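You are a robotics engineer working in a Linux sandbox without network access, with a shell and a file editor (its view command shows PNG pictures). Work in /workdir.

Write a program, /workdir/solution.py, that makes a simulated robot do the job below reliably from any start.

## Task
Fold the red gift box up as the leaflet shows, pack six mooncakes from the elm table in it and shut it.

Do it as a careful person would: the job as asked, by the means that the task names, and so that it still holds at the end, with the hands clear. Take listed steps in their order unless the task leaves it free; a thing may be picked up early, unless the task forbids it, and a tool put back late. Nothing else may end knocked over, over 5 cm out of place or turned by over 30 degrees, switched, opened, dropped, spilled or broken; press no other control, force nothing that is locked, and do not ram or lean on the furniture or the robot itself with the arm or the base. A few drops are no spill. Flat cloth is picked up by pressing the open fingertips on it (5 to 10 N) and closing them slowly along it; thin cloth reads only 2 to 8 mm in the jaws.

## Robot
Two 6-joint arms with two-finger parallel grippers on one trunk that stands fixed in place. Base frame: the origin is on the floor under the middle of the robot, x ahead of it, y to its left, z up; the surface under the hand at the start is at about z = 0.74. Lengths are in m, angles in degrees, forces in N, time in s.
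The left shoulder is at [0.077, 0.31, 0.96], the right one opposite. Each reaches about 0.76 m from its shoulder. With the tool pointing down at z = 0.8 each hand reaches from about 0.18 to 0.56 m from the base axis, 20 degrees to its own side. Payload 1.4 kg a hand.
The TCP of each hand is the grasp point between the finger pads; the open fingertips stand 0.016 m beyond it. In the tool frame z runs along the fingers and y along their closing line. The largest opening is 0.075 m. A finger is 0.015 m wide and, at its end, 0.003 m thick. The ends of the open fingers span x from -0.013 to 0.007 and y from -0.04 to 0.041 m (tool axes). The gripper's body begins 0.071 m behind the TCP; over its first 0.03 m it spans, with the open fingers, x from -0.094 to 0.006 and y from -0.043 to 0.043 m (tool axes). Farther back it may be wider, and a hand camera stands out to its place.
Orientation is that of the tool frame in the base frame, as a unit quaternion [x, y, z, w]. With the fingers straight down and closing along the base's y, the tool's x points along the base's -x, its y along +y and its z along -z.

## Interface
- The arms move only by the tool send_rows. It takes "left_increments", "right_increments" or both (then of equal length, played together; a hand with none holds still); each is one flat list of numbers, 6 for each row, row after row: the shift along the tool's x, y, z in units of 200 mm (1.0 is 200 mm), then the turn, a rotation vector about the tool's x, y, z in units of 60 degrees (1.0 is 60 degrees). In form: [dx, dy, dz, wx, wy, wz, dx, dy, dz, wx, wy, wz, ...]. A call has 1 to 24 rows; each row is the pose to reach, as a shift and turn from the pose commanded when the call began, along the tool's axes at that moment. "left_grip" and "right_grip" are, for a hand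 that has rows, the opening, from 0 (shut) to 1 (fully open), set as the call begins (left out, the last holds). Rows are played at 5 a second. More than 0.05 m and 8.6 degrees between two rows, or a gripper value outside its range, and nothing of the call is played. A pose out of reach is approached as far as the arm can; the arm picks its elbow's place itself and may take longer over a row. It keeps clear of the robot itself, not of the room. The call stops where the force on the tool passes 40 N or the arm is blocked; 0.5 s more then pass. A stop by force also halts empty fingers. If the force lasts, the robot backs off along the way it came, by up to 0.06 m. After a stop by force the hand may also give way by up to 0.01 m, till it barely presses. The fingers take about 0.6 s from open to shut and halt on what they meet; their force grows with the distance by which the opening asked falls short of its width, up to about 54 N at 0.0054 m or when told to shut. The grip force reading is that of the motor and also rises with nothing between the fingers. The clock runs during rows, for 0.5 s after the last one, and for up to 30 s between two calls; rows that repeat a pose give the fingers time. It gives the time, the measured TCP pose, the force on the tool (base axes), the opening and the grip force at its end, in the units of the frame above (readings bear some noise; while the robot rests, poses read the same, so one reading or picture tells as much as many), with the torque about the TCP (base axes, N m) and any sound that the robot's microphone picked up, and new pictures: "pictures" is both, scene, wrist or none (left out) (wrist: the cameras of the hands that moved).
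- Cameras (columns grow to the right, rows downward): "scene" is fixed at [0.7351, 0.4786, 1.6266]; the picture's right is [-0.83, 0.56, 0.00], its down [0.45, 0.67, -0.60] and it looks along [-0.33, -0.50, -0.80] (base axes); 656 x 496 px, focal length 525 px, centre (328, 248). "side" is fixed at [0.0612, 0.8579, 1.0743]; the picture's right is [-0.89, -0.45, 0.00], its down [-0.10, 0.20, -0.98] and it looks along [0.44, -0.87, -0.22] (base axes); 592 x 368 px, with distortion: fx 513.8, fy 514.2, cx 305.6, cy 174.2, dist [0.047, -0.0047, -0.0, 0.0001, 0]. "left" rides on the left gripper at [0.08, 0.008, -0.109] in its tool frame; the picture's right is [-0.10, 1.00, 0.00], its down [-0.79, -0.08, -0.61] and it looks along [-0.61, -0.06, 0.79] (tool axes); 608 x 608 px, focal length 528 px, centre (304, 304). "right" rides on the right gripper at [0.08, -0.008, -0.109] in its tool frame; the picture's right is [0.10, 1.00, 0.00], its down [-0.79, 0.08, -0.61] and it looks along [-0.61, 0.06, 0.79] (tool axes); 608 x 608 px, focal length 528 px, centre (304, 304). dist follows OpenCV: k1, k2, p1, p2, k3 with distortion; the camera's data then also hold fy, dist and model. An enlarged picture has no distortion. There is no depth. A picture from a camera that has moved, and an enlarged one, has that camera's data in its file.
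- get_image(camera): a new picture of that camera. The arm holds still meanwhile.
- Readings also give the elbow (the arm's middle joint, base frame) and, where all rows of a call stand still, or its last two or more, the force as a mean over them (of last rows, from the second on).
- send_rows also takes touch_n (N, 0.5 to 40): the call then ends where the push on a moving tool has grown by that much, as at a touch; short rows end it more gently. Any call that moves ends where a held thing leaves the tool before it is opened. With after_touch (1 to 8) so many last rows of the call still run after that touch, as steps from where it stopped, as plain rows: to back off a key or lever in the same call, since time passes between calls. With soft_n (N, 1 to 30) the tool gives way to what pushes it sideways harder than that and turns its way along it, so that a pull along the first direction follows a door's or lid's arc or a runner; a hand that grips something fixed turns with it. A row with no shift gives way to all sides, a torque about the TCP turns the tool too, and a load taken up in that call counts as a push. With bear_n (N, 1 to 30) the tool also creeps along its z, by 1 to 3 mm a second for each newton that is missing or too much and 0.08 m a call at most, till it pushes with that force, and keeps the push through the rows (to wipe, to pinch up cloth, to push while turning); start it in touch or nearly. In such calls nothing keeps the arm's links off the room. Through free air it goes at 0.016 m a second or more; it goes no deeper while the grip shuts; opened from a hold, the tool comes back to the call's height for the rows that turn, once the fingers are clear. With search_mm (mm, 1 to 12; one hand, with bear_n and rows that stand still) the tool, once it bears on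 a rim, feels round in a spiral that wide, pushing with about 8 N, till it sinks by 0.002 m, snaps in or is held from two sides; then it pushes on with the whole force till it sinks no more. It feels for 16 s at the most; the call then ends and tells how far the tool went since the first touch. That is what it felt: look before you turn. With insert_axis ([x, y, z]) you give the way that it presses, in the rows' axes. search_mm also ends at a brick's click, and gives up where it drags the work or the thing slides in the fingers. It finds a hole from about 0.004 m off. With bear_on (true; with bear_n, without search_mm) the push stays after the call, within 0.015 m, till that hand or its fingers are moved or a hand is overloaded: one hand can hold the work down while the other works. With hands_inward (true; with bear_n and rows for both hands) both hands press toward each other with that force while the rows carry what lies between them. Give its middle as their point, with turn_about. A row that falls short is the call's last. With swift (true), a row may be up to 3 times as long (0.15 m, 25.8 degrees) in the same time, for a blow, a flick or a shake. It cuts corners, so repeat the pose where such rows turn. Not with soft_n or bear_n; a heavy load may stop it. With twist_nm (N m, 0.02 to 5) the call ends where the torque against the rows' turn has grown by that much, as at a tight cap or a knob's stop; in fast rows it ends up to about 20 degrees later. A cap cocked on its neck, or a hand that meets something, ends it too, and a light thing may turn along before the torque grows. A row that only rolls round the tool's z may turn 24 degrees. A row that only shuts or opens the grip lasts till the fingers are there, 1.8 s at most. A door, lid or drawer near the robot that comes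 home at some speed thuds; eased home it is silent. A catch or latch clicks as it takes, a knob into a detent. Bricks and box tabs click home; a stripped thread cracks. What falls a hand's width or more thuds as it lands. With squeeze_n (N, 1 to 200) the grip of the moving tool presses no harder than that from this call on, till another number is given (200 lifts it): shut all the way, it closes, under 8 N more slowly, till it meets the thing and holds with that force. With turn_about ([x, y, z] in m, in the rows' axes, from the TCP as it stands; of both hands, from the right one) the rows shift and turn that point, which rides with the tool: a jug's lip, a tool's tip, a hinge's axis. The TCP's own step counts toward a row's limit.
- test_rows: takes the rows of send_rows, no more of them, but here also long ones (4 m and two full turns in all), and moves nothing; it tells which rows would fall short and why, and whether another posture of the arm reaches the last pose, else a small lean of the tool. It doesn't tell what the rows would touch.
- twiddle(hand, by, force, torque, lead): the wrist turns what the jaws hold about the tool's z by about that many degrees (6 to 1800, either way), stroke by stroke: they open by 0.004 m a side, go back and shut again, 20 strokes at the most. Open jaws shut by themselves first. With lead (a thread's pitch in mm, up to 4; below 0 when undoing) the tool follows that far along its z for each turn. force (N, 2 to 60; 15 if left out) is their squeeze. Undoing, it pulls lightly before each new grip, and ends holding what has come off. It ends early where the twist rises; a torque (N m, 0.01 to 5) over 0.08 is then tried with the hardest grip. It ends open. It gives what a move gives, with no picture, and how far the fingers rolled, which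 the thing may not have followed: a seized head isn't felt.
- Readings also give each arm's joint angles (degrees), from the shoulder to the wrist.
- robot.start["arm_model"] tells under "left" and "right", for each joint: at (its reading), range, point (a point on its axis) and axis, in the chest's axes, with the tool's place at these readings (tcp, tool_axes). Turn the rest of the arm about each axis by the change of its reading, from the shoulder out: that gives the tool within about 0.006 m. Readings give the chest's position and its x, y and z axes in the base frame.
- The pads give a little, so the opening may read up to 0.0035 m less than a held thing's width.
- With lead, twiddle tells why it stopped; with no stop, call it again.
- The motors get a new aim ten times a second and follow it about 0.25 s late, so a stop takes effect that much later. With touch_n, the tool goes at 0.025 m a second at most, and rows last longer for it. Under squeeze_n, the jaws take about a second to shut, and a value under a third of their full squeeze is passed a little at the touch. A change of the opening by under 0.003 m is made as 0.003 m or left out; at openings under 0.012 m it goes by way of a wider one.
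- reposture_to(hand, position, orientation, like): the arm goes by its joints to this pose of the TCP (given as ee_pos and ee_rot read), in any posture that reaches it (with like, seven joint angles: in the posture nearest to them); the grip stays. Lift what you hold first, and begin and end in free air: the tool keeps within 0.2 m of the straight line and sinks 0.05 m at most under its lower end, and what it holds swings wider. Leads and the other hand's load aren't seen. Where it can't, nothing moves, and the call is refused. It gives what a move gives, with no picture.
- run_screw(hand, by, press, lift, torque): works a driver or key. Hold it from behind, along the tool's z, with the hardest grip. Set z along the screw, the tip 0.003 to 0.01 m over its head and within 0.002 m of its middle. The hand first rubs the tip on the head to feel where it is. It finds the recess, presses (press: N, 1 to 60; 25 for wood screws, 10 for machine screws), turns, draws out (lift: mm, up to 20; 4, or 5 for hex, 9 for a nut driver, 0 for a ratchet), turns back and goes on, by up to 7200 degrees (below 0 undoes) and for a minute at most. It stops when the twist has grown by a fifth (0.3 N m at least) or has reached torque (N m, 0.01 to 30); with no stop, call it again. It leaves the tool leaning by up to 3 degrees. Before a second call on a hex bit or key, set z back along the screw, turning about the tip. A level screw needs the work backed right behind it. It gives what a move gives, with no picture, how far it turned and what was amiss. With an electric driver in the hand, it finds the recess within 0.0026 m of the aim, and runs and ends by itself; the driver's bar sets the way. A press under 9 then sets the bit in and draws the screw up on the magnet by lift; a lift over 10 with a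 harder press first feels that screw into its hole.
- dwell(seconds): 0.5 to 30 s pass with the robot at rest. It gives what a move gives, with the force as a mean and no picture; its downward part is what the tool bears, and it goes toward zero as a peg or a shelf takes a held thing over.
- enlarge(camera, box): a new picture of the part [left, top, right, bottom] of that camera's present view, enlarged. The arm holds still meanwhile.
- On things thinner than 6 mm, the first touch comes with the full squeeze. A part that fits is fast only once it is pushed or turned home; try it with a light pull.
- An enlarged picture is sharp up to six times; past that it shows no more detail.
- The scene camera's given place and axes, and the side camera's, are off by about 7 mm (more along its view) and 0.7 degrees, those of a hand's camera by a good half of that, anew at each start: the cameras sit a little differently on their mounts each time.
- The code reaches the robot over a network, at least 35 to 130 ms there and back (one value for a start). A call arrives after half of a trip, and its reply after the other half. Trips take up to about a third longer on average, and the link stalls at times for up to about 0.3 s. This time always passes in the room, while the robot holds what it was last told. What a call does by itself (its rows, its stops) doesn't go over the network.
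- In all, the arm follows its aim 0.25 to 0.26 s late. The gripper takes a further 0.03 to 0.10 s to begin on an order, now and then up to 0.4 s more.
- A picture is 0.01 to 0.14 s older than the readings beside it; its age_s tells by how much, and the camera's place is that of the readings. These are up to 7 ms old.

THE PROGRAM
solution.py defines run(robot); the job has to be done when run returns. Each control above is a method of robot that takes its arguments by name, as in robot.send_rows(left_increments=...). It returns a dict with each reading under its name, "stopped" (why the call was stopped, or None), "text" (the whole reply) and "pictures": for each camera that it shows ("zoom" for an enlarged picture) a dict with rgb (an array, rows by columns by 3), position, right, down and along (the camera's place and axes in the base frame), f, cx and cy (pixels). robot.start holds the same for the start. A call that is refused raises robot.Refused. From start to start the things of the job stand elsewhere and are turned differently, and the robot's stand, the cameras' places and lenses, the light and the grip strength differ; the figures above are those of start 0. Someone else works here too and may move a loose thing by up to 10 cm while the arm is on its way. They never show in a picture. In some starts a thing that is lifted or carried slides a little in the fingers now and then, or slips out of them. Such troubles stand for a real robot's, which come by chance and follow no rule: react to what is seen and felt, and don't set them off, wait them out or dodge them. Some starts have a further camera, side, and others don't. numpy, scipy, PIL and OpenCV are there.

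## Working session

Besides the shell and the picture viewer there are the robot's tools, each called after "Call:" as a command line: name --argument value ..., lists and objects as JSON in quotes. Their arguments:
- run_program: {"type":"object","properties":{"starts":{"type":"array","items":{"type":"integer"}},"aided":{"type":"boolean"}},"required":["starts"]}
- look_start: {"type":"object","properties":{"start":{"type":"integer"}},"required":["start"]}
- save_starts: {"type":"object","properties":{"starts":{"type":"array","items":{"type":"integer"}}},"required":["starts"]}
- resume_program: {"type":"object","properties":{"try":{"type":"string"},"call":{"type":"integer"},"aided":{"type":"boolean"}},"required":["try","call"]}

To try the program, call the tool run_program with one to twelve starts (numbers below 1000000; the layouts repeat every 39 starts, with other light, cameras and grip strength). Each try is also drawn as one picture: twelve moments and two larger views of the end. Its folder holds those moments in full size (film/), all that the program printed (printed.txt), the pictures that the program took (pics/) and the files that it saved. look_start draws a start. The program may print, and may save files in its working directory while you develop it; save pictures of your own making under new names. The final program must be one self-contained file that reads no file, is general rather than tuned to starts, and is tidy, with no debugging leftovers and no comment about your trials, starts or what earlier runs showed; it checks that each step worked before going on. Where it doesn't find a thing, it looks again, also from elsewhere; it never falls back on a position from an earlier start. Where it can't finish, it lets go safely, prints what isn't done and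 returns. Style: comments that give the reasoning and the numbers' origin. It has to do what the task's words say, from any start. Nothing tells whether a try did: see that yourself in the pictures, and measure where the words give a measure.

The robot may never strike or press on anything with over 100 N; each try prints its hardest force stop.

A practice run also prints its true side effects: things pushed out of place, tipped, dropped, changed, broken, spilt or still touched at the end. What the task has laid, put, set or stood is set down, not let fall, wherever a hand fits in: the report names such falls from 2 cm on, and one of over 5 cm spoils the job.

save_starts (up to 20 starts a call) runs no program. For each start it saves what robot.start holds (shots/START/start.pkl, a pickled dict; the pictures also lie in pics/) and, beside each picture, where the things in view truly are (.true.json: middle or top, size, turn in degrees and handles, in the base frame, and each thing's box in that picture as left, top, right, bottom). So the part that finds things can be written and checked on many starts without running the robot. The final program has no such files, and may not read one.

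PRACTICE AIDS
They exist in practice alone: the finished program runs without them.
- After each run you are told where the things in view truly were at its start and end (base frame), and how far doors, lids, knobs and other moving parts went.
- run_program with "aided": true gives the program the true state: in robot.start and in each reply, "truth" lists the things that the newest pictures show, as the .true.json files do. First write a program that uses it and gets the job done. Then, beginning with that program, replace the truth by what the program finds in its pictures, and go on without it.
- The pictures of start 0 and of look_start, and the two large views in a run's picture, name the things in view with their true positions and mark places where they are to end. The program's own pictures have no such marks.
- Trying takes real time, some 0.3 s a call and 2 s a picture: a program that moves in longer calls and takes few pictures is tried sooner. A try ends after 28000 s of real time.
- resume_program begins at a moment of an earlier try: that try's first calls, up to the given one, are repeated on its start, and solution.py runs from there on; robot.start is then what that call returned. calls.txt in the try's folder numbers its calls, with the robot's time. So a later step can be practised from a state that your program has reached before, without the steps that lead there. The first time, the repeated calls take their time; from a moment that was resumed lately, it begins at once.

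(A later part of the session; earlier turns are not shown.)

```bash
cd /workdir; sed -n 1,470p src/6_steps.py
```

```text
# ------------------------------------------------------------------------------------------------
# Taking hold of card. A crease is stiff up to some 25 degrees and soft beyond. Let go, it springs
# back to about 0.58 of the angle at which it was held, if that lasted 8 s or more; so a panel that
# is to stand square by itself is held near 147 degrees.

FLAT = np.eye(4)
SETTING = 9
OVER = 147
PANEL_LENGTH = {"side": 41.1 * MM, "inner": 40.1 * MM, "flap": 32.5 * MM}
SLANTS, FLIPS = (0, -20, 20, -35, 35, -50, 50), (1, -1)
AZIMUTHS = range(0, 360, 30)
FRONT, LID = ("front", "rim", "inner"), ("back", "lid", "flap")


def corner_rise(slant):
    """A slanted finger stands on a corner of its end, so its middle is higher."""
    return 4 * MM * abs(np.sin(np.radians(slant)))


class Bite:
    """A way for the jaws to take a panel: where along its crease, how slanted, and which way round."""

    def __init__(self, name, along, slant, flip):
        self.name, self.along, self.slant, self.flip = name, along, slant, flip
        self.axis = PANELS[name][2]
        self.out = cross(Z, self.axis)
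        self.touch = (name, PANELS[name][0])

    def axes(self, slant):
        """The fingers on the flat panel's faces, pointing at its crease."""
        z = turn(Z, slant) @ -self.out
        return np.column_stack([cross(self.flip * Z, z), self.flip * Z, z])

    def held(self, folds, out, floor=FLAT, width=0.004, force=NONE):
        """The panel between the jaws, their tips so far out from the crease."""
        T = floor @ motion_of(self.name, folds) @ pose(self.axes(self.slant), on_panel(self.name, self.along, out))
        return Key(T, width, force, folds=folds, touch=self.touch, floor=floor)

    def edge(self, folds, floor):
        length_of_panel = PANEL_LENGTH[self.name if self.name in PANEL_LENGTH else self.name[0]]
        return apply(floor @ motion_of(self.name, folds), on_panel(self.name, self.along, length_of_panel, -CARD / 2))

    def lift(self, shape, lean, push, loads):
        """Keys that take a panel off the table; shape gives the carton's folds and floor along the way.

        The outer finger lands beside the free edge and lifts it by friction. The edge hangs on a
        corner of the finger's end, so once there is room below, the hand slants and skews to walk
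        that corner under it. Then the card slides in between the fingers.
        """
        clear, keys = 0.024 * 0.2 / self.edge(*shape(0.2))[2], []
        for share, width, depth, slant, skew in (
                (0, 0.07, 0, 0, -6), (0.8 * clear, 0.06, 0, 0, -6), (clear, 0.06, 0, self.slant, -6),
                (clear + 0.06, 0.045, 0, self.slant, 5), (0.6, 0.03, 0, self.slant, 2),
                (1, 0.019, 0, self.slant, 0), (1, 0.019, 0.024, self.slant, 0)):
            folds, floor = shape(share)
            edge = self.edge(folds, floor)
            rise = unit(self.edge(*shape(share + 0.01)) - edge)
            force = push * cross(self.axis, rise) + np.interp(share, [0, 0.4, 1], [0, *loads]) * rise
            R = turn(self.axis, 83 - (lean - 7) * share ** 2) @ turn(self.out, skew * np.sign(self.slant))
            tip = edge + R @ (width / 2 * Z - (depth - corner_rise(slant)) * self.out)
            keys.append(Key(pose(R @ self.axes(slant), tip), width, force, -self.flip * width / 2 * Y, folds, self.touch, floor))
        beside = keys[0].but(0.012 * self.out, force=-6 * Z)
        return [beside.slack(0.05 * Z), beside, keys[0].but(force=keys[0].force - 4 * Z)] + keys[1:]

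    def straddle(self, width, inside, press=8):
        """Both fingertips level with the floor, the inner one bearing on it so far inside the crease."""
        return self.held({self.name: 90}, 0).but(
            self.out * (width / 2 - inside) + (CARD / 2 + 1.25 * corner_rise(self.slant)) * Z,
            width=width, force=-press * Z, at=self.flip * width / 2 * Y, folds={})


LIFT_KEYS = 9


def take_edge(cell, side, keys):
    """Play a lift and shut the jaws on the card."""
    cell.land(side, keys[1])
    cell.do(side, keys[2], pace=(0.008, 6, 3))
    for key in keys[3:LIFT_KEYS]:
        cell.do(side, key, pace=(0.012, 4, 5), grip=key.width)
    cell.pinch(side, key.but(force=key.force / 2))


def take_side(cell, side, bite):
    """One finger pins the floor by the crease, and the other, in closing, wipes the side upright."""
    cell.land(side, bite.straddle(0.066, 0.012))
    stages = [bite.straddle(0.04, 0.008), bite.straddle(0.02, 0.006),
              bite.straddle(0.02, 0.002, 10), bite.straddle(0.008, 0.003)]
    for key in stages if cell.belief.folds[bite.name] < 60 else stages[1:2]:
        cell.do(side, key, grip=key.width, hold=2)
    upright = bite.held({bite.name: 90}, 0.016)
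    cell.do(side, upright)
    cell.pinch(side, upright)


def beak(wall, outer, across, force, slant, flip, folds=(), along=0.0):
    """The jaws at the front or back wall, seen from the side, in mm.

    outer is the outer fingertip, out from the box's middle and up; across leads from it to the
    other fingertip, inward and up; the force is inward and up too.
    """
    s = 1 if wall == "back" else -1
    outer, across = MM * np.array([0, s * outer[0], outer[1]]), MM * np.array([0, -s * across[0], across[1]])
    R = turn(X, angle_about(-s * Y, across, X) + 90 * s) @ Bite(wall, 0, slant, flip).axes(slant)
    T = pose(R, outer + across / 2 + corner_rise(slant) * Z + along * X)
    return Key(T, length(across), (0, -s * force[0], force[1]), folds=folds, touch=FRONT + LID)


def outside(name, out, folds, off=0):
    """The y and z of a point so far out on a panel's outer face and so far off it, all in mm."""
    return apply(motion_of(name, folds), on_panel(name, 0, out * MM, -CARD / 2 - off * MM))[1:] / MM


def pressing(point, tilt, azimuth, roll, width, force, **rest):
    """The fingertips bearing on a level face."""
    R = aim(heading(azimuth, tilt), -heading(azimuth + roll))
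    return Key(pose(R, np.asarray(point) + corner_rise(tilt) * Z), width, -force * Z, **rest)


# ------------------------------------------------------------------------------------------------
# The helping hand. The blank weighs next to nothing, so all but the sides need it held down.

class Hold(Task):
    """Both open fingertips bear on card that still lies flat."""

    def __init__(self, cell, places, force):
        super().__init__(cell)
        self.grid, self.force = [places, (0, 15, 30), AZIMUTHS, (0, 180)], force

    def keys(self, y, *lean):
        key = pressing([0, y, CARD], *lean, 0.06, self.force, touch=("floor",) + FRONT + LID)
        return [key.slack(0.07 * Z), key]

    def cost(self, y, tilt, azimuth, roll):
        return tilt / 300 + (tilt == 0 and roll > 0)

    def take_hold(self, way):
        self.cell.land(way.side, self.keys(*way.how)[1])

    def release(self, way):
        above, key = self.keys(*way.how)
        self.cell.do(way.side, key.slack(), above)

    def leave(self, way):
        self.release(way)
        self.cell.travel({way.side: self.cell.lookouts(way.side)[0]})


class Pin(Hold):
    """The shut fingers bear on the far side, near enough to its crease to keep it flat while the floor tips."""

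    def __init__(self, cell):
        super().__init__(cell, (0.045, 0.02, -0.02, -0.045), 18)
        self.grid[1:] = (5, 20, 35), AZIMUTHS, (0, -90, 90)

    def keys(self, y, *lean):
        key = pressing([-0.105, y, CARD], *lean, 0, self.force, touch=("floor", ("side", FAR)),
                       folds={("side", FAR): RaiseSides.TIPPED}, floor=tipped(RaiseSides.TIPPED))
        return [key.slack(0.05 * Z, folds={}, floor=FLAT), key]

    def cost(self, y, tilt, azimuth, roll):
        return tilt / 300


class Clamp(Hold):
    """The jaws hold the finished front wall, which is stiff, from above."""

    THICKNESS = 9.4 * MM

    def __init__(self, cell):
        Task.__init__(self, cell)
        self.grid = [SLANTS, FLIPS, (0, -0.04, 0.04)]

    def keys(self, slant, flip, along):
        key = beak("front", (83, 26), (24, 0), (0, 0), slant, flip, along=along)
        return [key.but(0.05 * Z), key]

    def cost(self, slant, flip, along):
        return abs(slant) / 300 + 2 * abs(along)

    def take_hold(self, way):
        key = self.keys(*way.how)[1]
        self.cell.do(way.side, key, hold=1)
        self.cell.pinch(way.side, key, self.THICKNESS)

    def release(self, way):
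        self.cell.let_go(way.side, self.keys(*way.how)[1], 0.024)


# ------------------------------------------------------------------------------------------------
# The leaflet's steps. Each one says what it expects of the creases; the next look finds the truth.

def tipped(angle):
    """The floor's motion when it tips about the far side's crease."""
    return spin(HINGES["side", FAR], -angle)


class RaiseSides(Task):
    """Lift the near edge with the far side pinned: that creases both sides, so that fingers get behind them."""

    TIPPED = 52
    grid = [((30, 30), (38, 22)), (OVER, 115, 95), (0, -0.03, 0.03), (-30, 30), FLIPS]
    together = [(np.s_[:LIFT_KEYS + 1], ALL)]

    def __init__(self, cell):
        super().__init__(cell)
        self.helper = Pin(cell)

    def keys(self, lift, over, *how):
        near, far, (tilt, lean) = ("side", NEAR), ("side", FAR), lift
        bite, down = Bite(near, *how), -4 * Z
        return (bite.lift(lambda u: ({near: 5 * u, far: tilt * u}, tipped(tilt * u)), lean, 4, (0.9, 1.5))
                + [bite.held({near: a, far: self.TIPPED}, 0.022, tipped(b)) for a, b in ((20, self.TIPPED), (50, 20), (80, 6))]
                + [bite.held({near: a}, 0.022, force=down) for a in np.linspace(95, over, 3)]
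                + [bite.held({near: 0.6 * over}, 0.022), bite.held({near: 0.6 * over}, 0.022, width=0.03).but(back=0.05)])

    def cost(self, lift, over, *how):
        return (OVER - over) / 150

    def do(self, way, aid):
        cell, side, keys = self.cell, way.side, self.approach(way, aid)
        take_edge(cell, side, keys)
        keys = keys[LIFT_KEYS:]
        cell.do(side, keys[0])
        cell.wait(5)
        self.helper.leave(aid)
        cell.belief.expect({("side", NEAR): 0.58 * way.how[1], ("side", FAR): 0.5 * self.TIPPED})
        cell.do(side, *keys[1:3])
        cell.do(side, *keys[3:6], pace=SLOW)
        cell.wait(SETTING if way.how[1] == OVER else 2)
        cell.do(side, keys[6])
        cell.let_go(side, keys[6], 0.03)


class FoldSide(Task):
    """Pinch a side from above and lay it over onto the floor; pressed down, the table takes the reaction."""

    grid = [(OVER, OVER - 7), (0, -0.045, 0.045), SLANTS, FLIPS]

    def __init__(self, cell, name):
        self.cell, self.name = cell, name

    def keys(self, over, *how):
        bite = Bite(self.name, *how)
        return ([bite.straddle(0.066, 0.012).slack(0.06 * Z), bite.straddle(0.066, 0.012)]
                + [bite.held({self.name: a}, 0.017, force=-4 * Z) for a in np.linspace(105, over, 3)]
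                + [bite.held({self.name: 88}, 0.019), bite.held({self.name: 88}, 0.019, width=0.03).but(back=0.05)])

    def cost(self, over, along, slant, flip):
        return (OVER - over) / 25 + abs(slant) / 400 + abs(along)

    def do(self, way, aid):
        cell, side, keys = self.cell, way.side, self.approach(way, aid)
        take_side(cell, side, Bite(self.name, *way.how[1:]))
        cell.belief.expect({self.name: 0.58 * way.how[0]})
        cell.do(side, *keys[2:5])
        cell.wait(SETTING)
        cell.do(side, keys[5])
        cell.let_go(side, keys[5], 0.03)


class FoldTab(Task):
    """An ear or a wing: the jaws come round it, shut, turn it over, bring it back to square and open."""

    def do(self, way, aid):
        cell, side, keys = self.cell, way.side, self.approach(way, aid)
        cell.do(side, keys[1], hold=1)
        cell.pinch(side, keys[2])
        cell.belief.expect({self.name: 0.58 * self.over})
        cell.do(side, *keys[3:6], pace=(0.012, 7.5, 12))
        cell.check_grip(side)
        cell.wait(SETTING)
        cell.do(side, keys[6], pace=(0.02, 7.5, 12))
        cell.let_go(side, keys[6], 0.022)
        self.helper.release(aid)


class FoldEar(FoldTab):
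    """The wrist may start part of the way round, with the jaws opened wider, to spare its roll."""

    grid = [(0, 12, 24, 36), FLIPS, (0, 18, 34)]

    def __init__(self, cell, name):
        self.cell, self.name = cell, name
        # The front wall pushes its ears home as it rises; the back wall would jam on its own.
        self.over = OVER if name[0] == "back ear" else 135
        folds = self.folds
        places = (-0.1, -0.135) * (abs(folds["front"]) < 8) + (0.16, 0.19, 0.22) * (abs(folds["back"] + folds["lid"]) < 8)
        self.helper = Clamp(cell) if front_is_rolled(folds) else Hold(cell, places or (0,), 16)

    def keys(self, lean, flip, ahead):
        wall, rest, out = PANELS[self.name][0], self.folds[self.name], 0.024
        bite = Bite(self.name, 0, -self.name[1] * PANELS[self.name][2][0] * (90 - lean), flip)

        def at(angle, width=0.004):
            return bite.held({wall: self.folds[wall], self.name: angle}, out, width=width)

        first, skew = rest + ahead, np.tan(np.radians(ahead))
        start = at(first, 0.028 + 0.03 * skew)
        start = start.but(-flip * start.T[:3, 1] * (out + 0.004) * skew, folds={})
        return ([start.but(back=0.05), start] + [at(a) for a in np.linspace(first, self.over, 4)]
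                + [at(86), at(86, 0.022).but(back=0.05)])

    def cost(self, lean, flip, ahead):
        return ahead / 200 + lean / 400


class CreaseRim(Task):
    """Crease the rim before the wall goes up: it is the stiffer of the two creases and would stay flat."""

    sides = ("left",)
    grid = [(12, 20), (0, -0.018, 0.018), (-30, 30), FLIPS]
    together = [(np.s_[:LIFT_KEYS + 1], ALL)]
    # The front, rim and inner creases and the push downward. With the front wall steep, the push
    # bends the rim; then the wall is laid down again over it.
    STAGES = ((70, 10, 9, 8), (78, 20, 18, 16), (78, 32, 20, 20), (66, 44, 18, 18), (45, 62, 16, 12),
              (15, 95, 15, 6), (28, 56, 4, 0))

    def __init__(self, cell):
        super().__init__(cell)
        self.helper = Hold(cell, (0.02, 0.04), 22)

    def keys(self, lean, *how):
        def shape(u):
            return {"front": 58 * u, "rim": 9 * min(u / 0.45, 1), "inner": 7 * min(u / 0.45, 1)}, FLAT

        bite = Bite("inner", *how)
        keys = [bite.held(dict(zip(FRONT, stage)), 0.024, force=-stage[3] * Z) for stage in self.STAGES]
        return bite.lift(shape, lean, 4.5, (4, 2.5)) + keys + [keys[-1].but(back=0.05, width=0.03)]

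    def do(self, way, aid):
        cell, side, keys = self.cell, way.side, self.approach(way, aid)
        take_edge(cell, side, keys)
        keys = keys[LIFT_KEYS:]
        cell.do(side, keys[0], pace=SLOW)
        self.helper.leave(aid)
        cell.belief.expect({"front": 23, "rim": 60, "inner": 3})
        for key in keys[1:6]:
            cell.do(side, key, pace=CREEP, hold=1)
        cell.wait(SETTING)
        cell.do(side, keys[6])
        cell.let_go(side, keys[6], 0.03)


class LockFront(Task):
    """Clamped lightly at the top, the inner wall's tabs stand over their slots; a push drags them in."""

    sides = ("left",)

    def __init__(self, cell, along=0.0):
        super().__init__(cell)
        self.grid = [SLANTS[:5], FLIPS, (along,)]

    def keys(self, slant, flip, along):
        key = beak("front", (84, 26), (26, 0), (0, 0), slant, flip, dict(zip(FRONT, (90, 80, 98))), along)
        return [key.but(0.05 * Z), key, key.but(force=-24 * Z)]

    def cost(self, slant, flip, along):
        return abs(slant) / 200

    def push(self, side, key):
        cell = self.cell
        cell.do(side, key, hold=1)
        cell.do(side, key, grip=0, squeeze_n=10, hold=9)
        for force in (6, 12, 18, 24):
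            if cell.clicks < 2:
                cell.do(side, key.but(force=-force * Z), pace=(0.004, 3, 3), hold=3)
        cell.do(side, Key(cell.tip(side)), grip=0.014, squeeze_n=FULL_SQUEEZE, hold=4)
        cell.let_go(side, key)

    def do(self, way, aid):
        self.push(way.side, self.approach(way, aid)[1])


class RollFront(Task):
    """The outer finger pushes the front wall upright; the other rides on the inner wall and rolls it down."""

    sides = ("left",)
    grid = [SLANTS[:5], FLIPS]
    together = [(np.s_[:9], ALL)]
    # The outer fingertip, the way to the other, the push, and the creases as they then are.
    STAGES = (((162, 65), (27, 36), (0, 0), ()), ((162, 11), (27, 36), (0, 0), ()), ((140, 11), (27, 36), (0, 0), ()),
              ((120, 17), (27, 36), (1, 0), (36, 68, 4)), ((97, 21), (27, 36), (2, 0), (50, 70, 4)),
              ((85, 24), (27, 36), (5, 0), (70, 65, 4)), ((76, 26), (27, 36), (6, 0), (90, 60, 3)),
              ((76, 26), (36, 27), (3, -2), (90, 75, 4)), ((76, 25), (38, 17), (2, -6), (90, 92, 8)),
              ((76, 23), (37, 10), (1, -12), (90, 95, 25)), ((76, 19), (34, 5), (1, -12), (90, 95, 40)),
              ((76, 15), (26, 1), (0, -8), (90, 92, 62)), ((76, 12), (18, 0), (0, -6), (90, 80, 88)))

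    def __init__(self, cell):
        super().__init__(cell)
        self.helper = Hold(cell, (0.03, 0.05), 22)

    def keys(self, slant, flip):
        return [beak("front", *stage[:3], slant, flip, zip(FRONT, stage[3])) for stage in self.STAGES]

    def cost(self, slant, flip):
        return abs(slant) / 200

    def do(self, way, aid):
        cell, side, keys = self.cell, way.side, self.approach(way, aid)
        cell.do(side, *keys[1:3])
        cell.do(side, *keys[3:7], pace=CREEP, hold=2)
        for key in keys[7:]:
            cell.do(side, key, pace=CREEP)
            cell.do(side, key, grip=key.width, hold=2)
            if key is keys[8]:
                self.helper.leave(aid)
        cell.belief.expect({"front": 90, "rim": 80, "inner": 98,
                            **{(name, s): 89 for name in ("side", "front ear") for s in (NEAR, FAR)}})
        lock = LockFront(cell)
        lock.push(side, lock.keys(*way.how, 0.0)[1])


class LiftLid(Task):
    """Take the flap's edge off the table and pull it up, which creases the lid and the back wall."""

    sides = ("right",)
    grid = [(14, 22), (0, -0.04, 0.04), (-30, 30), FLIPS]

    def __init__(self, cell):
        super().__init__(cell)
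        self.helper = Hold(cell, (0.02, 0.035), 26)

    def keys(self, lean, *how):
        def shape(u):
            soft = np.interp(u, [0, 0.6, 1], [0, 1, 0.45])
            return {"back": 50 * u - 12 * soft, "lid": 11 * soft, "flap": 1.5 * soft}, FLAT

        bite = Bite("flap", *how)
        eased = bite.held({"back": 30, "lid": 26}, 0.017)
        return bite.lift(shape, lean, 4, (1.5, 0.5)) + [bite.held({"back": 60, "lid": 25}, 0.017, force=12 * Z),
                                                        eased, eased.but(back=0.05, width=0.03)]

    def do(self, way, aid):
        cell, side, keys = self.cell, way.side, self.approach(way, aid)
        take_edge(cell, side, keys)
        cell.belief.expect({"back": 31, "lid": 22})
        cell.do(side, keys[-3])
        cell.wait(5)
        cell.do(side, keys[-2])
        cell.let_go(side, keys[-2], 0.03)
        self.helper.release(aid)


class FoldWing(FoldTab):
    """The lid follows the hand easily, so it may be raised or lowered to suit the wrist."""

    sides = ("right",)
    grid = [(25, 45, 55, 65, 80), FLIPS, (0, 25, 50), (0, -10, 10)]
    over, place = OVER, (0.42, 0.06, 156)

    def __init__(self, cell, name):
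        self.cell, self.name, self.helper = cell, name, Clamp(cell)

    def keys(self, slant, flip, ahead, raised):
        sign, rest = PANELS[self.name][2][1], self.folds
        bite = Bite(self.name, sign * 0.036, -sign * slant, flip)

        def at(angle, raised=0, width=0.004):
            return bite.held({"back": rest["back"] + raised, "lid": rest["lid"], self.name: angle}, 0.018, width=width)

        now, first = at(rest[self.name]).T, min(rest[self.name] + ahead, 100)
        start = at(first, width=0.03 + 0.0003 * ahead)
        start = start.but(now[:3, 3] - start.T[:3, 3], folds={})
        return [start.but(-0.05 * now[:3, 2]), start, at(first), at((first + 115) / 2, raised / 2), at(115, raised),
                at(self.over, raised), at(86), at(86, width=0.022).but(back=0.05)]

    def cost(self, slant, flip, ahead, raised):
```

```bash
cd /workdir; sed -n 470,870p src/6_steps.py; cat src/7_main.py
```

```text
    def cost(self, slant, flip, ahead, raised):
        return ahead / 300 + abs(raised) / 200


class FoldFlap(FoldTab):
    """The flap is left short of square: its spring against the front wall is what keeps the lid shut."""

    sides = ("right",)
    grid = [(30, 20, 10), (0, -0.04, 0.04), SLANTS, FLIPS]
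    name, over, place = "flap", 120, (0.42, 0.06, 166)

    def __init__(self, cell):
        self.cell, self.helper = cell, Clamp(cell)

    def keys(self, low, *how):
        bite, rest = Bite("flap", *how), self.folds
        start = bite.held(rest, 0.016, width=0.034)

        def at(raised, angle, **rest):
            return bite.held({"back": raised / 2, "lid": raised / 2, "flap": angle}, 0.017, **rest)

        return [start.but(back=0.05), start, start.but(width=0.004),
                at((low + rest["back"] + rest["lid"]) / 2, max(60, rest["flap"])), at(low, 95),
                at(low, self.over, force=2 * Y - 2 * Z), at(45, 68), at(45, 68, width=0.022).but(back=0.05)]

    def cost(self, low, along, slant, flip):
        return (30 - low) / 200 + abs(slant) / 400


def shut_by(gap, flap=70):
    """The creases with the lid so many degrees short of level."""
    return {"back": 88, "lid": 92 - gap, "flap": flap}


class PushLid(Task):
    """The shut fingers sweep the back wall upright from behind, push the lid over, and brace the wall."""

    grid = [SLANTS[:5], FLIPS]

    def keys(self, *how):
        def finger(point, tilt, force, folds):
            return beak("back", point, 2 * heading(90 - tilt)[1::-1], force, *how, folds)

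        def on(back, lid, out, tilt, force=(0, 0), off=1):
            folds = {"back": back, "lid": lid}
            return finger(outside("lid", out, folds, off), tilt, force, folds)

        back, lid = self.folds["back"], self.folds["lid"]
        return [on(back, lid, 175, 55, off=25), on(back, lid, 112, 55, off=22),
                on(max(back, 30), max(lid, 40), 108, 55), on(max(back, 45), max(lid, 55), 85, 52, (1, 0)),
                on(58, max(lid, 52), 40, 50, (3, 0)), finger((87, 31), 48, (6, 0), {"back": 72, "lid": 35}),
                finger((76, 28), 45, (7, 0), {"back": 90, "lid": 30}),
                on(88, -8, 60, 50, off=25), on(88, 2, 110, 50, off=8),
                on(88, 30, 80, 45, (4, -3), 0), on(88, 48, 78, 42, (2.5, -2.5), 0), on(88, 59, 74, 40, (1.5, -2.5), 0),
                on(88, 66, 60, 42, off=30)] + [
            finger(point, 45, (force, 0), shut_by(20))
            for point, force in (((110, 85), 0), ((105, 27), 0), ((77, 27), 1), ((77, 27), 8), ((100, 32), 0), ((120, 90), 0))]

    def cost(self, slant, flip):
        return abs(slant) / 200


class ShutLid(Task):
    """The left hand lays one finger's face on the flap and the other on the lid, and turns both down.

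    So pushed the flap stands just past square, and its edge passes inside the front wall. Before
    that, this hand sits astride the front wall so that the right one can't push the box away.
    """

    sides = ("left",)
    grid = [SLANTS[:5], FLIPS]
    together = [(np.s_[1:2], np.s_[:12]), (np.s_[2:6], np.s_[11:15]), (np.s_[6:11], np.s_[15:17])]
    place = FoldWing.place

    def __init__(self, cell):
        super().__init__(cell)
        self.helper = PushLid(cell)

    def keys(self, slant, flip):
        def key(gap, force, short=0, up=0):
            folds = shut_by(gap, 101)
            tip = outside("flap", 13.5, folds)
            normal = outside("flap", 13.5, folds, 1) - tip
            tip = tip + short * (outside("lid", 1, folds) - outside("lid", 0, folds)) + (0, up)
            key = beak("front", tip * [-1, 1], -70 * normal, force, slant, flip, folds if short == 0 else shut_by(gap))
            return key.but(at=-0.035 * np.sign(key.T[1, 1]) * Y)

        seat, ready = beak("front", (77, 28), (15, 12), (0, -10), slant, flip), key(18, (0, 0), 34, 70)
        return [seat.slack([0, -0.012, 0.045]), seat, seat.slack([0, -0.06, 0.018]), ready.but(-0.05 * Y), ready,
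                key(18, (0, -3), 34), key(19, (2, -3), 12), key(21, (8, -5)), key(15, (8, -6)), key(8, (8, -7)),
                key(8, (0, -4), 6), key(8, (0, 0), 14, 6), key(8, (0, 0), 30, 50)]

    def cost(self, slant, flip):
        return abs(slant) / 300

    def do(self, way, aid):
        cell, left, right = self.cell, self.keys(*way.how), self.helper.keys(*aid.how)
        cell.travel({"left": left[0], "right": right[0].but(width=0)})
        cell.glance("left")
        cell.do("left", left[1].slack(-0.004 * Y), left[1], pace=SLOW)
        cell.glance("right")
        right = self.helper.keys(*aid.how)
        cell.do("right", right[1])
        for part in (right[2:7], right[7:12]):
            cell.both({"right": part, "left": [left[1].but(force=left[1].force - key.force * Y) for key in part]},
                      (0.012, 6, 6))
            cell.wait(4)
        cell.belief.expect({"back": 90, "lid": 58})
        cell.do("left", left[1].slack(), *left[2:4])
        cell.do("left", left[4], grip=left[4].width)
        cell.hands["left"].anchor()
        cell.do("left", left[5], pace=SLOW)
        cell.do("right", *right[12:15])
        cell.hands["right"].anchor()
        cell.do("right", right[15])
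        for key, brace in zip(left[6:11], (15, 16, 16, 16, 15)):
            cell.both({"left": [key], "right": [right[brace]]}, (0.008, 6, 6), hold=1)
        cell.belief.expect({"back": 86, "lid": 88, "flap": 89})
        cell.both({"left": left[11:], "right": right[17:]}, STEADY)


class PressLid(Task):
    """Press the lid home near its front edge."""

    grid = [(0, 15, 30), AZIMUTHS]

    def keys(self, tilt, azimuth):
        key = pressing([0, -0.042, 0.045], tilt, azimuth, 0, 0, 10, touch=LID)
        return [key.slack(0.06 * Z), key.slack(0.004 * Z), key]

    def cost(self, tilt, azimuth):
        return tilt / 200

    def do(self, way, aid):
        cell, keys = self.cell, self.approach(way, aid)
        cell.do(way.side, *keys[1:], pace=(0.008, 6, 4))
        cell.belief.expect({"back": 86, "lid": 95, "flap": 85})
        cell.wait(4)
        cell.do(way.side, *keys[1::-1])


def front_is_rolled(folds):
    return folds["front"] > 75 and folds["rim"] + folds["inner"] > 150


# ------------------------------------------------------------------------------------------------
# Moving the box to where the wrists can reach round it. The box frame stays put during a move.

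def moved(key, motion, share, **changes):
    part = blend(on_table(0, 0, 0), shift(TABLE * Z) @ motion, share)
    part = shift(-TABLE * Z) @ part
    return key.but(T=part @ key.T, floor=part, **changes)


class Drag(Task):
    """The flat blank slides under the fingertips of both hands; they slip a little, so it may take several goes."""

    sides = ("left",)
    PRESS = 7

    def __init__(self, cell, goal, places=(-0.095, -0.05)):
        super().__init__(cell)
        self.goal, self.motion = goal, inverse(cell.belief.box) @ goal
        self.grid = [places, (0, 0.05), (5, 20, 35), range(90, 271, 45), (0, 180)]
        self.helper = Drag(cell, goal, (0.2, 0.16)) if places[0] < 0 else None

    def keys(self, y, x, *lean):
        key = pressing([x, y, CARD], *lean, 0.03, self.PRESS, touch=("floor",) + FRONT + LID)
        way = apply(self.motion, key.T[:3, 3]) - key.T[:3, 3]
        pull = key.force + 0.4 * self.PRESS * way / max(length(way), 0.02)  # the table's friction
        end = moved(key, self.motion, 1)
        return [key.slack(0.05 * Z), key] + [moved(key, self.motion, u, force=pull) for u in (0.2, 0.6, 1)] + [end.slack(0.05 * Z)]

    def cost(self, y, x, tilt, azimuth, roll):
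        return tilt / 200

    def do(self, way, aid):
        cell, keys = self.cell, {way.side: self.keys(*way.how), aid.side: self.helper.keys(*aid.how)}
        cell.travel({side: keys[side][0] for side in keys})
        cell.glance(way.side)
        cell.both({side: [k[1].slack(0.005 * Z), k[1].slack(-0.004 * Z), k[1]] for side, k in keys.items()})
        cell.both({side: k[2:5] for side, k in keys.items()}, (0.015, 6, 6), hold=1)
        cell.both({side: [k[4].slack(), k[5]] for side, k in keys.items()}, STEADY)
        cell.belief.box = blend(cell.belief.box, self.goal, 0.7)
        cell.belief.loosen(0.03, 0)


class Carry(Task):
    """Once a wall stands, one hand slides the box by it."""

    def __init__(self, cell, goal):
        super().__init__(cell)
        self.goal, self.motion = goal, inverse(cell.belief.box) @ goal
        walls = [("side", s) for s in (NEAR, FAR) if self.folds["side", s] > 15]
        self.grid = [["front"] if front_is_rolled(self.folds) else walls, (0, -0.04, 0.04), SLANTS, FLIPS]

    def keys(self, wall, along, slant, flip):
        if wall == "front":
            above, down = Clamp(self.cell).keys(slant, flip, along)
            key = down
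        else:
            bite = Bite(wall, along, slant, flip)
            down, key = bite.straddle(0.066, 0.012), bite.held({wall: 90}, 0.016)
            above = down.slack(0.06 * Z)
        end = moved(key, self.motion, 1)
        return ([above, down] + [moved(key.but(0.002 * Z), self.motion, u) for u in (0, 0.33, 0.67, 1)]
                + [end, end.but(back=0.05, width=0.026)])

    def cost(self, wall, along, slant, flip):
        return abs(slant) / 300 + 2 * abs(along) + 0.3 * (self.folds[wall] < 45)

    def do(self, way, aid):
        cell, side, keys, (wall, *how) = self.cell, way.side, self.approach(way, aid), way.how
        if wall == "front":
            cell.do(side, keys[1], hold=1)
            cell.pinch(side, keys[1], Clamp.THICKNESS)
        else:
            take_side(cell, side, Bite(wall, *how))
            cell.belief.expect({wall: max(self.folds[wall], 48)})
        cell.do(side, *keys[2:7], pace=(0.012, 4, 8), hold=2)
        cell.let_go(side, keys[6])
        cell.belief.box = self.goal
        cell.belief.loosen(0.01, 0)


AMPLE = 0.65  # a plan that scores so much can't gain by a move
PLACES = grid(np.arange(0.36, 0.52, 0.03), np.arange(-0.06, 0.13, 0.03), range(140, 213, 8))


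def clear_way(cell, goal):
    """Whether the box keeps on the table and off the cakes and the leaflet as it slides to a pose."""
    room, box = cell.room, cell.belief.box
    outline = apply(fold(np.degrees(cell.belief["folds"]))[RIM_PANEL[::3]], RIM_AT[::3])
    points = spread(blend(box, goal, np.linspace(0, 1, 9)), outline)
    gaps = np.min([from_cakes(points, np.reshape(room.loose, (-1, 3))).min(1),
                   cdist(points[:, ::3].reshape(-1, 3), room.leaflet).reshape(9, -1).min(1) - 0.01,
                   points[..., 1].min(1) - room.end - 0.01,
                   points[:, RIM_PANEL[::3] == 0, 0].min(1) - room.edge + 0.01], 0)
    return gaps[-1] > min(0.012, gaps[0] + 0.002) and gaps.min() > min(0.008, gaps[0] - 0.002)


def better_place(cell, task, now):
    """A move of the box after which a task scores clearly better than now, as a task with its plan; else None."""
    box, best, to_beat, tests = cell.belief.box, None, -1, 0
    here = np.array([*box[:2, 3], yaw_of(box) % 360])
    costs = length((PLACES - task.place) / [0.4, 0.5, 200]) + length((PLACES - here) / [2, 2, 800])
    mover = Drag if max(cell.belief.folds["side", s] for s in (NEAR, FAR)) < 15 else Carry
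    for k in np.argsort(costs):
        if AMPLE - costs[k] <= to_beat or tests >= 60:
            break
        goal = on_table(*PLACES[k])
        if length((PLACES[k] - here) / [0.02, 0.02, 6]) < 1 or not clear_way(cell, goal):
            continue
        tests += 1
        score = min(task.plan(goal, 16)[0], AMPLE)
        for share in (1, 0.55) if score > max(now + 0.12, to_beat + costs[k]) else ():
            move = mover(cell, blend(box, goal, share))
            plan = move.plan(box, 20)
            if plan[0] > 0.2:
                if score - costs[k] - (1 - share) / 3 > to_beat:
                    best, to_beat = (move, plan), score - costs[k] - (1 - share) / 3
                break
            tests += 3
    return best


# ------------------------------------------------------------------------------------------------
# Packing. The spots leave 10 mm between cakes, and room along the walls for the wings and the flap.

SPOTS = [np.array([x, y, CARD + CAKE_HEIGHT]) for x, y in MM * grid((-58, 0, 58), (37, -20))]
TILTS = (8, 18, 30, 40, 47, 53)
CAKE_SQUEEZE = 4  # cakes keep a dent from 7 N on


def round_cake(top, tilt, azimuth, width):
    """The jaws round a cake's upper part. With the same tilt at both ends, it is set down level."""
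    R = aim(heading(azimuth, tilt), -heading(azimuth))
    return Key(pose(R, top - 0.017 * Z + 0.007 * heading(azimuth) * np.sin(np.radians(tilt))), width, touch=("floor",))


class Pick(Task):
    def __init__(self, cell, cake):
        self.cell, self.cake, self.name = cell, cake, ("pick", *np.round(cake[:2], 1))
        self.grid = [TILTS, range(60, 301, 15)]

    def keys(self, tilt, azimuth):
        key = round_cake(apply(inverse(self.cell.belief.box), self.cake), tilt, azimuth, 0.068)
        return [key.but(0.03 * Z, back=0.06), key.but(0.03 * Z), key]

    def obstacles(self, box):
        cakes = super().obstacles(box)
        return cakes[length(cakes - self.cake) > 0.02]


class Put(Task):
    def __init__(self, cell, spots):
        self.cell, self.name, self.spots = cell, ("put", len(cell.room.packed)), spots
        self.grid = [TILTS, range(60, 301, 15), range(len(spots))]

    def keys(self, tilt, azimuth, spot):
        key = round_cake(self.spots[spot], tilt, azimuth, 0.054)
        return [key.but(0.055 * Z), key.but(0.025 * Z), key]


def by_tilt(task, side):
    """A hand's best way for each tilt."""
    return {way.how[0]: way for way in task.ways(task.cell.belief.box, side, 120)[::-1]}


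class Pack(Task):
    """Bring one cake to the next free spot, or, where no wrist can do that in one go, nearer first."""

    def __init__(self, cell):
        self.cell, self.name = cell, f"cake {len(cell.room.packed) + 1}"

    def match(self, spots):
        self.put = Put(self.cell, spots)
        best = -9, None, None
        for side in SIDES:
            puts = by_tilt(self.put, side)
            for pick in self.picks:
                for tilt, way in pick.by_tilt[side].items():
                    if tilt in puts:
                        # Cakes that lie far off need a flat hand, for which there is room only early on.
                        score = min(way.score, puts[tilt].score, 0.6) - abs(tilt - 18) / 400 + 0.1 * pick.cake[0]
                        best = max(best, (score, (pick, way), puts[tilt]), key=lambda plan: plan[0])
        return best

    def plan(self, box, count=None):
        room = self.cell.room
        self.picks = [Pick(self.cell, cake) for cake in room.loose]
        for pick in self.picks:
            pick.by_tilt = {side: by_tilt(pick, side) for side in SIDES}
        spot = next((spot for spot in SPOTS if all(length(spot - cake) > 0.035 for cake in room.packed)), SPOTS[-1])
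        return self.match([spot])

    def blame(self, way, aid):
        if way:
            way[0].blame(way[1], None)
            self.put.blame(aid, None)

    def carriage(self, side, start, end):
        """Keys from over one place to over another, no higher than a cake must be to pass what is below it."""
        cell, box, best = self.cell, self.cell.belief.box, (-np.inf, None)
        outline = apply(fold(np.degrees(cell.belief["folds"]))[RIM_PANEL], RIM_AT)
        cakes = apply(inverse(box), cell.room.all_cakes(box))
        a, b, swing = start.T[:3, 3], end.T[:3, 3], yaw_of(end.T @ inverse(start.T))
        for via in ((a + b) / 2, (0.17, a[1], 0), (0.17, a[1] / 2, 0), (-0.17, a[1], 0), (-0.17, a[1] / 2, 0)):
            corners = np.array([a, via, (via[0], b[1] + (via[1] - b[1]) / 2, 0), b])[:, :2]
            run = np.r_[0, np.cumsum(length(np.diff(corners, axis=0)))]
            shares = np.linspace(0, 1, int(run[-1] / 0.02) + 2)
            places = np.column_stack([np.interp(shares * run[-1], run, corners[:, k]) for k in (0, 1)])
            below = np.maximum(np.where(cdist(places, outline[:, :2]) < 0.04, outline[:, 2], 0).max(1),
                               np.where(cdist(places, cakes[:, :2]) < 0.062, cakes[:, 2], 0).max(1, initial=0))
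            heights = ndimage.maximum_filter1d(below, 3) + 0.011 + a[2]
            keys = [start.but(T=pose(turn(Z, swing * u) @ start.T[:3, :3], [*place, z]), width=0.048, touch=())
                    for u, place, z in zip(shares, places, heights)]
            batch = Batch(keys, self.folds)
            q = cell.joints(side, batch, box)[0]
            score = cell.hands[side].spare(q).min()
            if score > -0.2:
                clear = cell.clearance(side, batch, np.arange(len(keys)), box, q, q, cell.room.all_cakes(box))[0]
                score = min(score, clear[1:-1].min(), 0.5) - 8 * heights.max() - run[-1]
                best = max(best, (score, keys), key=lambda option: option[0])
        if best[1] is None:
            raise Trouble("there is no way to the box for this cake")
        return best[1]

    def do(self, way, aid):
        cell, room, (pick, way), side = self.cell, self.cell.room, way, aid.side
        cell.travel({side: pick.keys(*way.how)[0]})
        view = cell.belief.admit(cell.picture(side))
        near = [cake for cake in room.notice(cell.belief, view) if length(cake - pick.cake) < 0.03]
        if not near:
            room.loose = [cake for cake in room.loose if cake is not pick.cake]
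            raise Trouble("a cake isn't where it was")
        pick.cake = near[0]
        room.loose = [cake for cake in room.loose if cake is not pick.cake]
        picks, puts = pick.keys(*way.how), self.put.keys(*aid.how)
        keys = self.carriage(side, picks[2], puts[2])
        cell.do(side, *picks[1:], pace=(0.014, 6, 8), hold=1)
        cell.pinch(side, picks[2], 2 * CAKE_RADIUS, CAKE_SQUEEZE)
        try:
            cell.do(side, *keys, pace=(0.03, 7, 12), hold=1, holding=True)
            cell.hands[side].anchor()
            cell.check_grip(side, 2 * CAKE_RADIUS)
        except Trouble:
            if cell.hands[side].width > 0.03:
                cell.do(side, *keys[int(np.argmin([length((key.T - cell.tip(side))[:3, 3]) for key in keys]))::-1], picks[2])
            raise
        cell.do(side, puts[2], pace=SLOW, hold=1)
        cell.do(side, puts[2], grip=puts[2].width, squeeze_n=FULL_SQUEEZE, hold=2)
        room.packed.append(self.put.spots[aid.how[2]])
        cell.do(side, *puts[1::-1])


# ------------------------------------------------------------------------------------------------
# The job.

GOES = 5        # at any one step
GOOD = 0.45     # a plan that scores less is a reason to move the box first


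def next_task(cell):
    """The first of the leaflet's steps that the creases show to be undone; None when the box is shut."""
    folds, goes = cell.belief.folds, cell.goes

    def short(name, wanted, enough):
        """After two goes at a crease, a smaller angle has to do."""
        return folds[name] < (wanted if goes[name] < 2 else enough)

    opening = 180 - folds["back"] - folds["lid"]
    if not front_is_rolled(folds):
        if min(folds["side", s] for s in (NEAR, FAR)) < 12:
            return RaiseSides(cell)
        for name in (("side", NEAR), ("side", FAR)):
            if short(name, 79, 70):
                return FoldSide(cell, name)
        for s, (ear, wanted, enough) in ((s, end) for end in (("back ear", 81, 72), ("front ear", 66, 50)) for s in (NEAR, FAR)):
            if short((ear, s), wanted, enough):
                return FoldEar(cell, (ear, s))
        return CreaseRim(cell) if folds["rim"] + folds["inner"] < 35 else RollFront(cell)
    if cell.clicks < 2 and goes["LockFront"] < 3:
        return LockFront(cell, (0, 0.05, -0.05)[goes["LockFront"]])
    if opening < 15 and len(cell.room.packed) >= len(SPOTS):
        return PressLid(cell) if opening > 4 or not goes["PressLid"] else None
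    if opening > 150 and not cell.room.packed and folds["flap"] < 30:
        return LiftLid(cell)
    for name in (("wing", FAR), ("wing", NEAR)):
        if short(name, 81, 72):
            return FoldWing(cell, name)
    if short("flap", 56, 45):
        return FoldFlap(cell)
    return Pack(cell) if len(cell.room.packed) < len(SPOTS) else ShutLid(cell)


def advance(cell, task):
    """Do a task, or move the box if the task has too little room where the box stands."""
    goes, (score, way, aid) = cell.goes, task.plan(cell.belief.box)
    if score < GOOD and goes["moves", task.name] < 4 and not isinstance(task, Pack):
        move = better_place(cell, task, score)
        if move:
            goes["moves", task.name] += 1
            task, (score, way, aid) = move
    goes[task.name] += 1
    if score < -0.8:
        raise Trouble("no way is free")
    try:
        task.do(way, aid)
    except Trouble:
        task.blame(way, aid)
        raise


def run(robot):
    cell = Cell(robot)
    try:
        cell.calibrate()
        for _ in range(70):
            task = next_task(cell)
            if task is None:
                return
            if cell.goes[task.name] >= GOES:
                raise Trouble(f"{task.name} doesn't work out")
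            try:
                advance(cell, task)
            except Trouble as trouble:
                print(f"{task.name}: {trouble}")
                cell.back_off()
            cell.look()
        raise Trouble("it takes too many steps")
    except Trouble as trouble:
        cell.back_off()
        print(f"Not done: {trouble}.")
```

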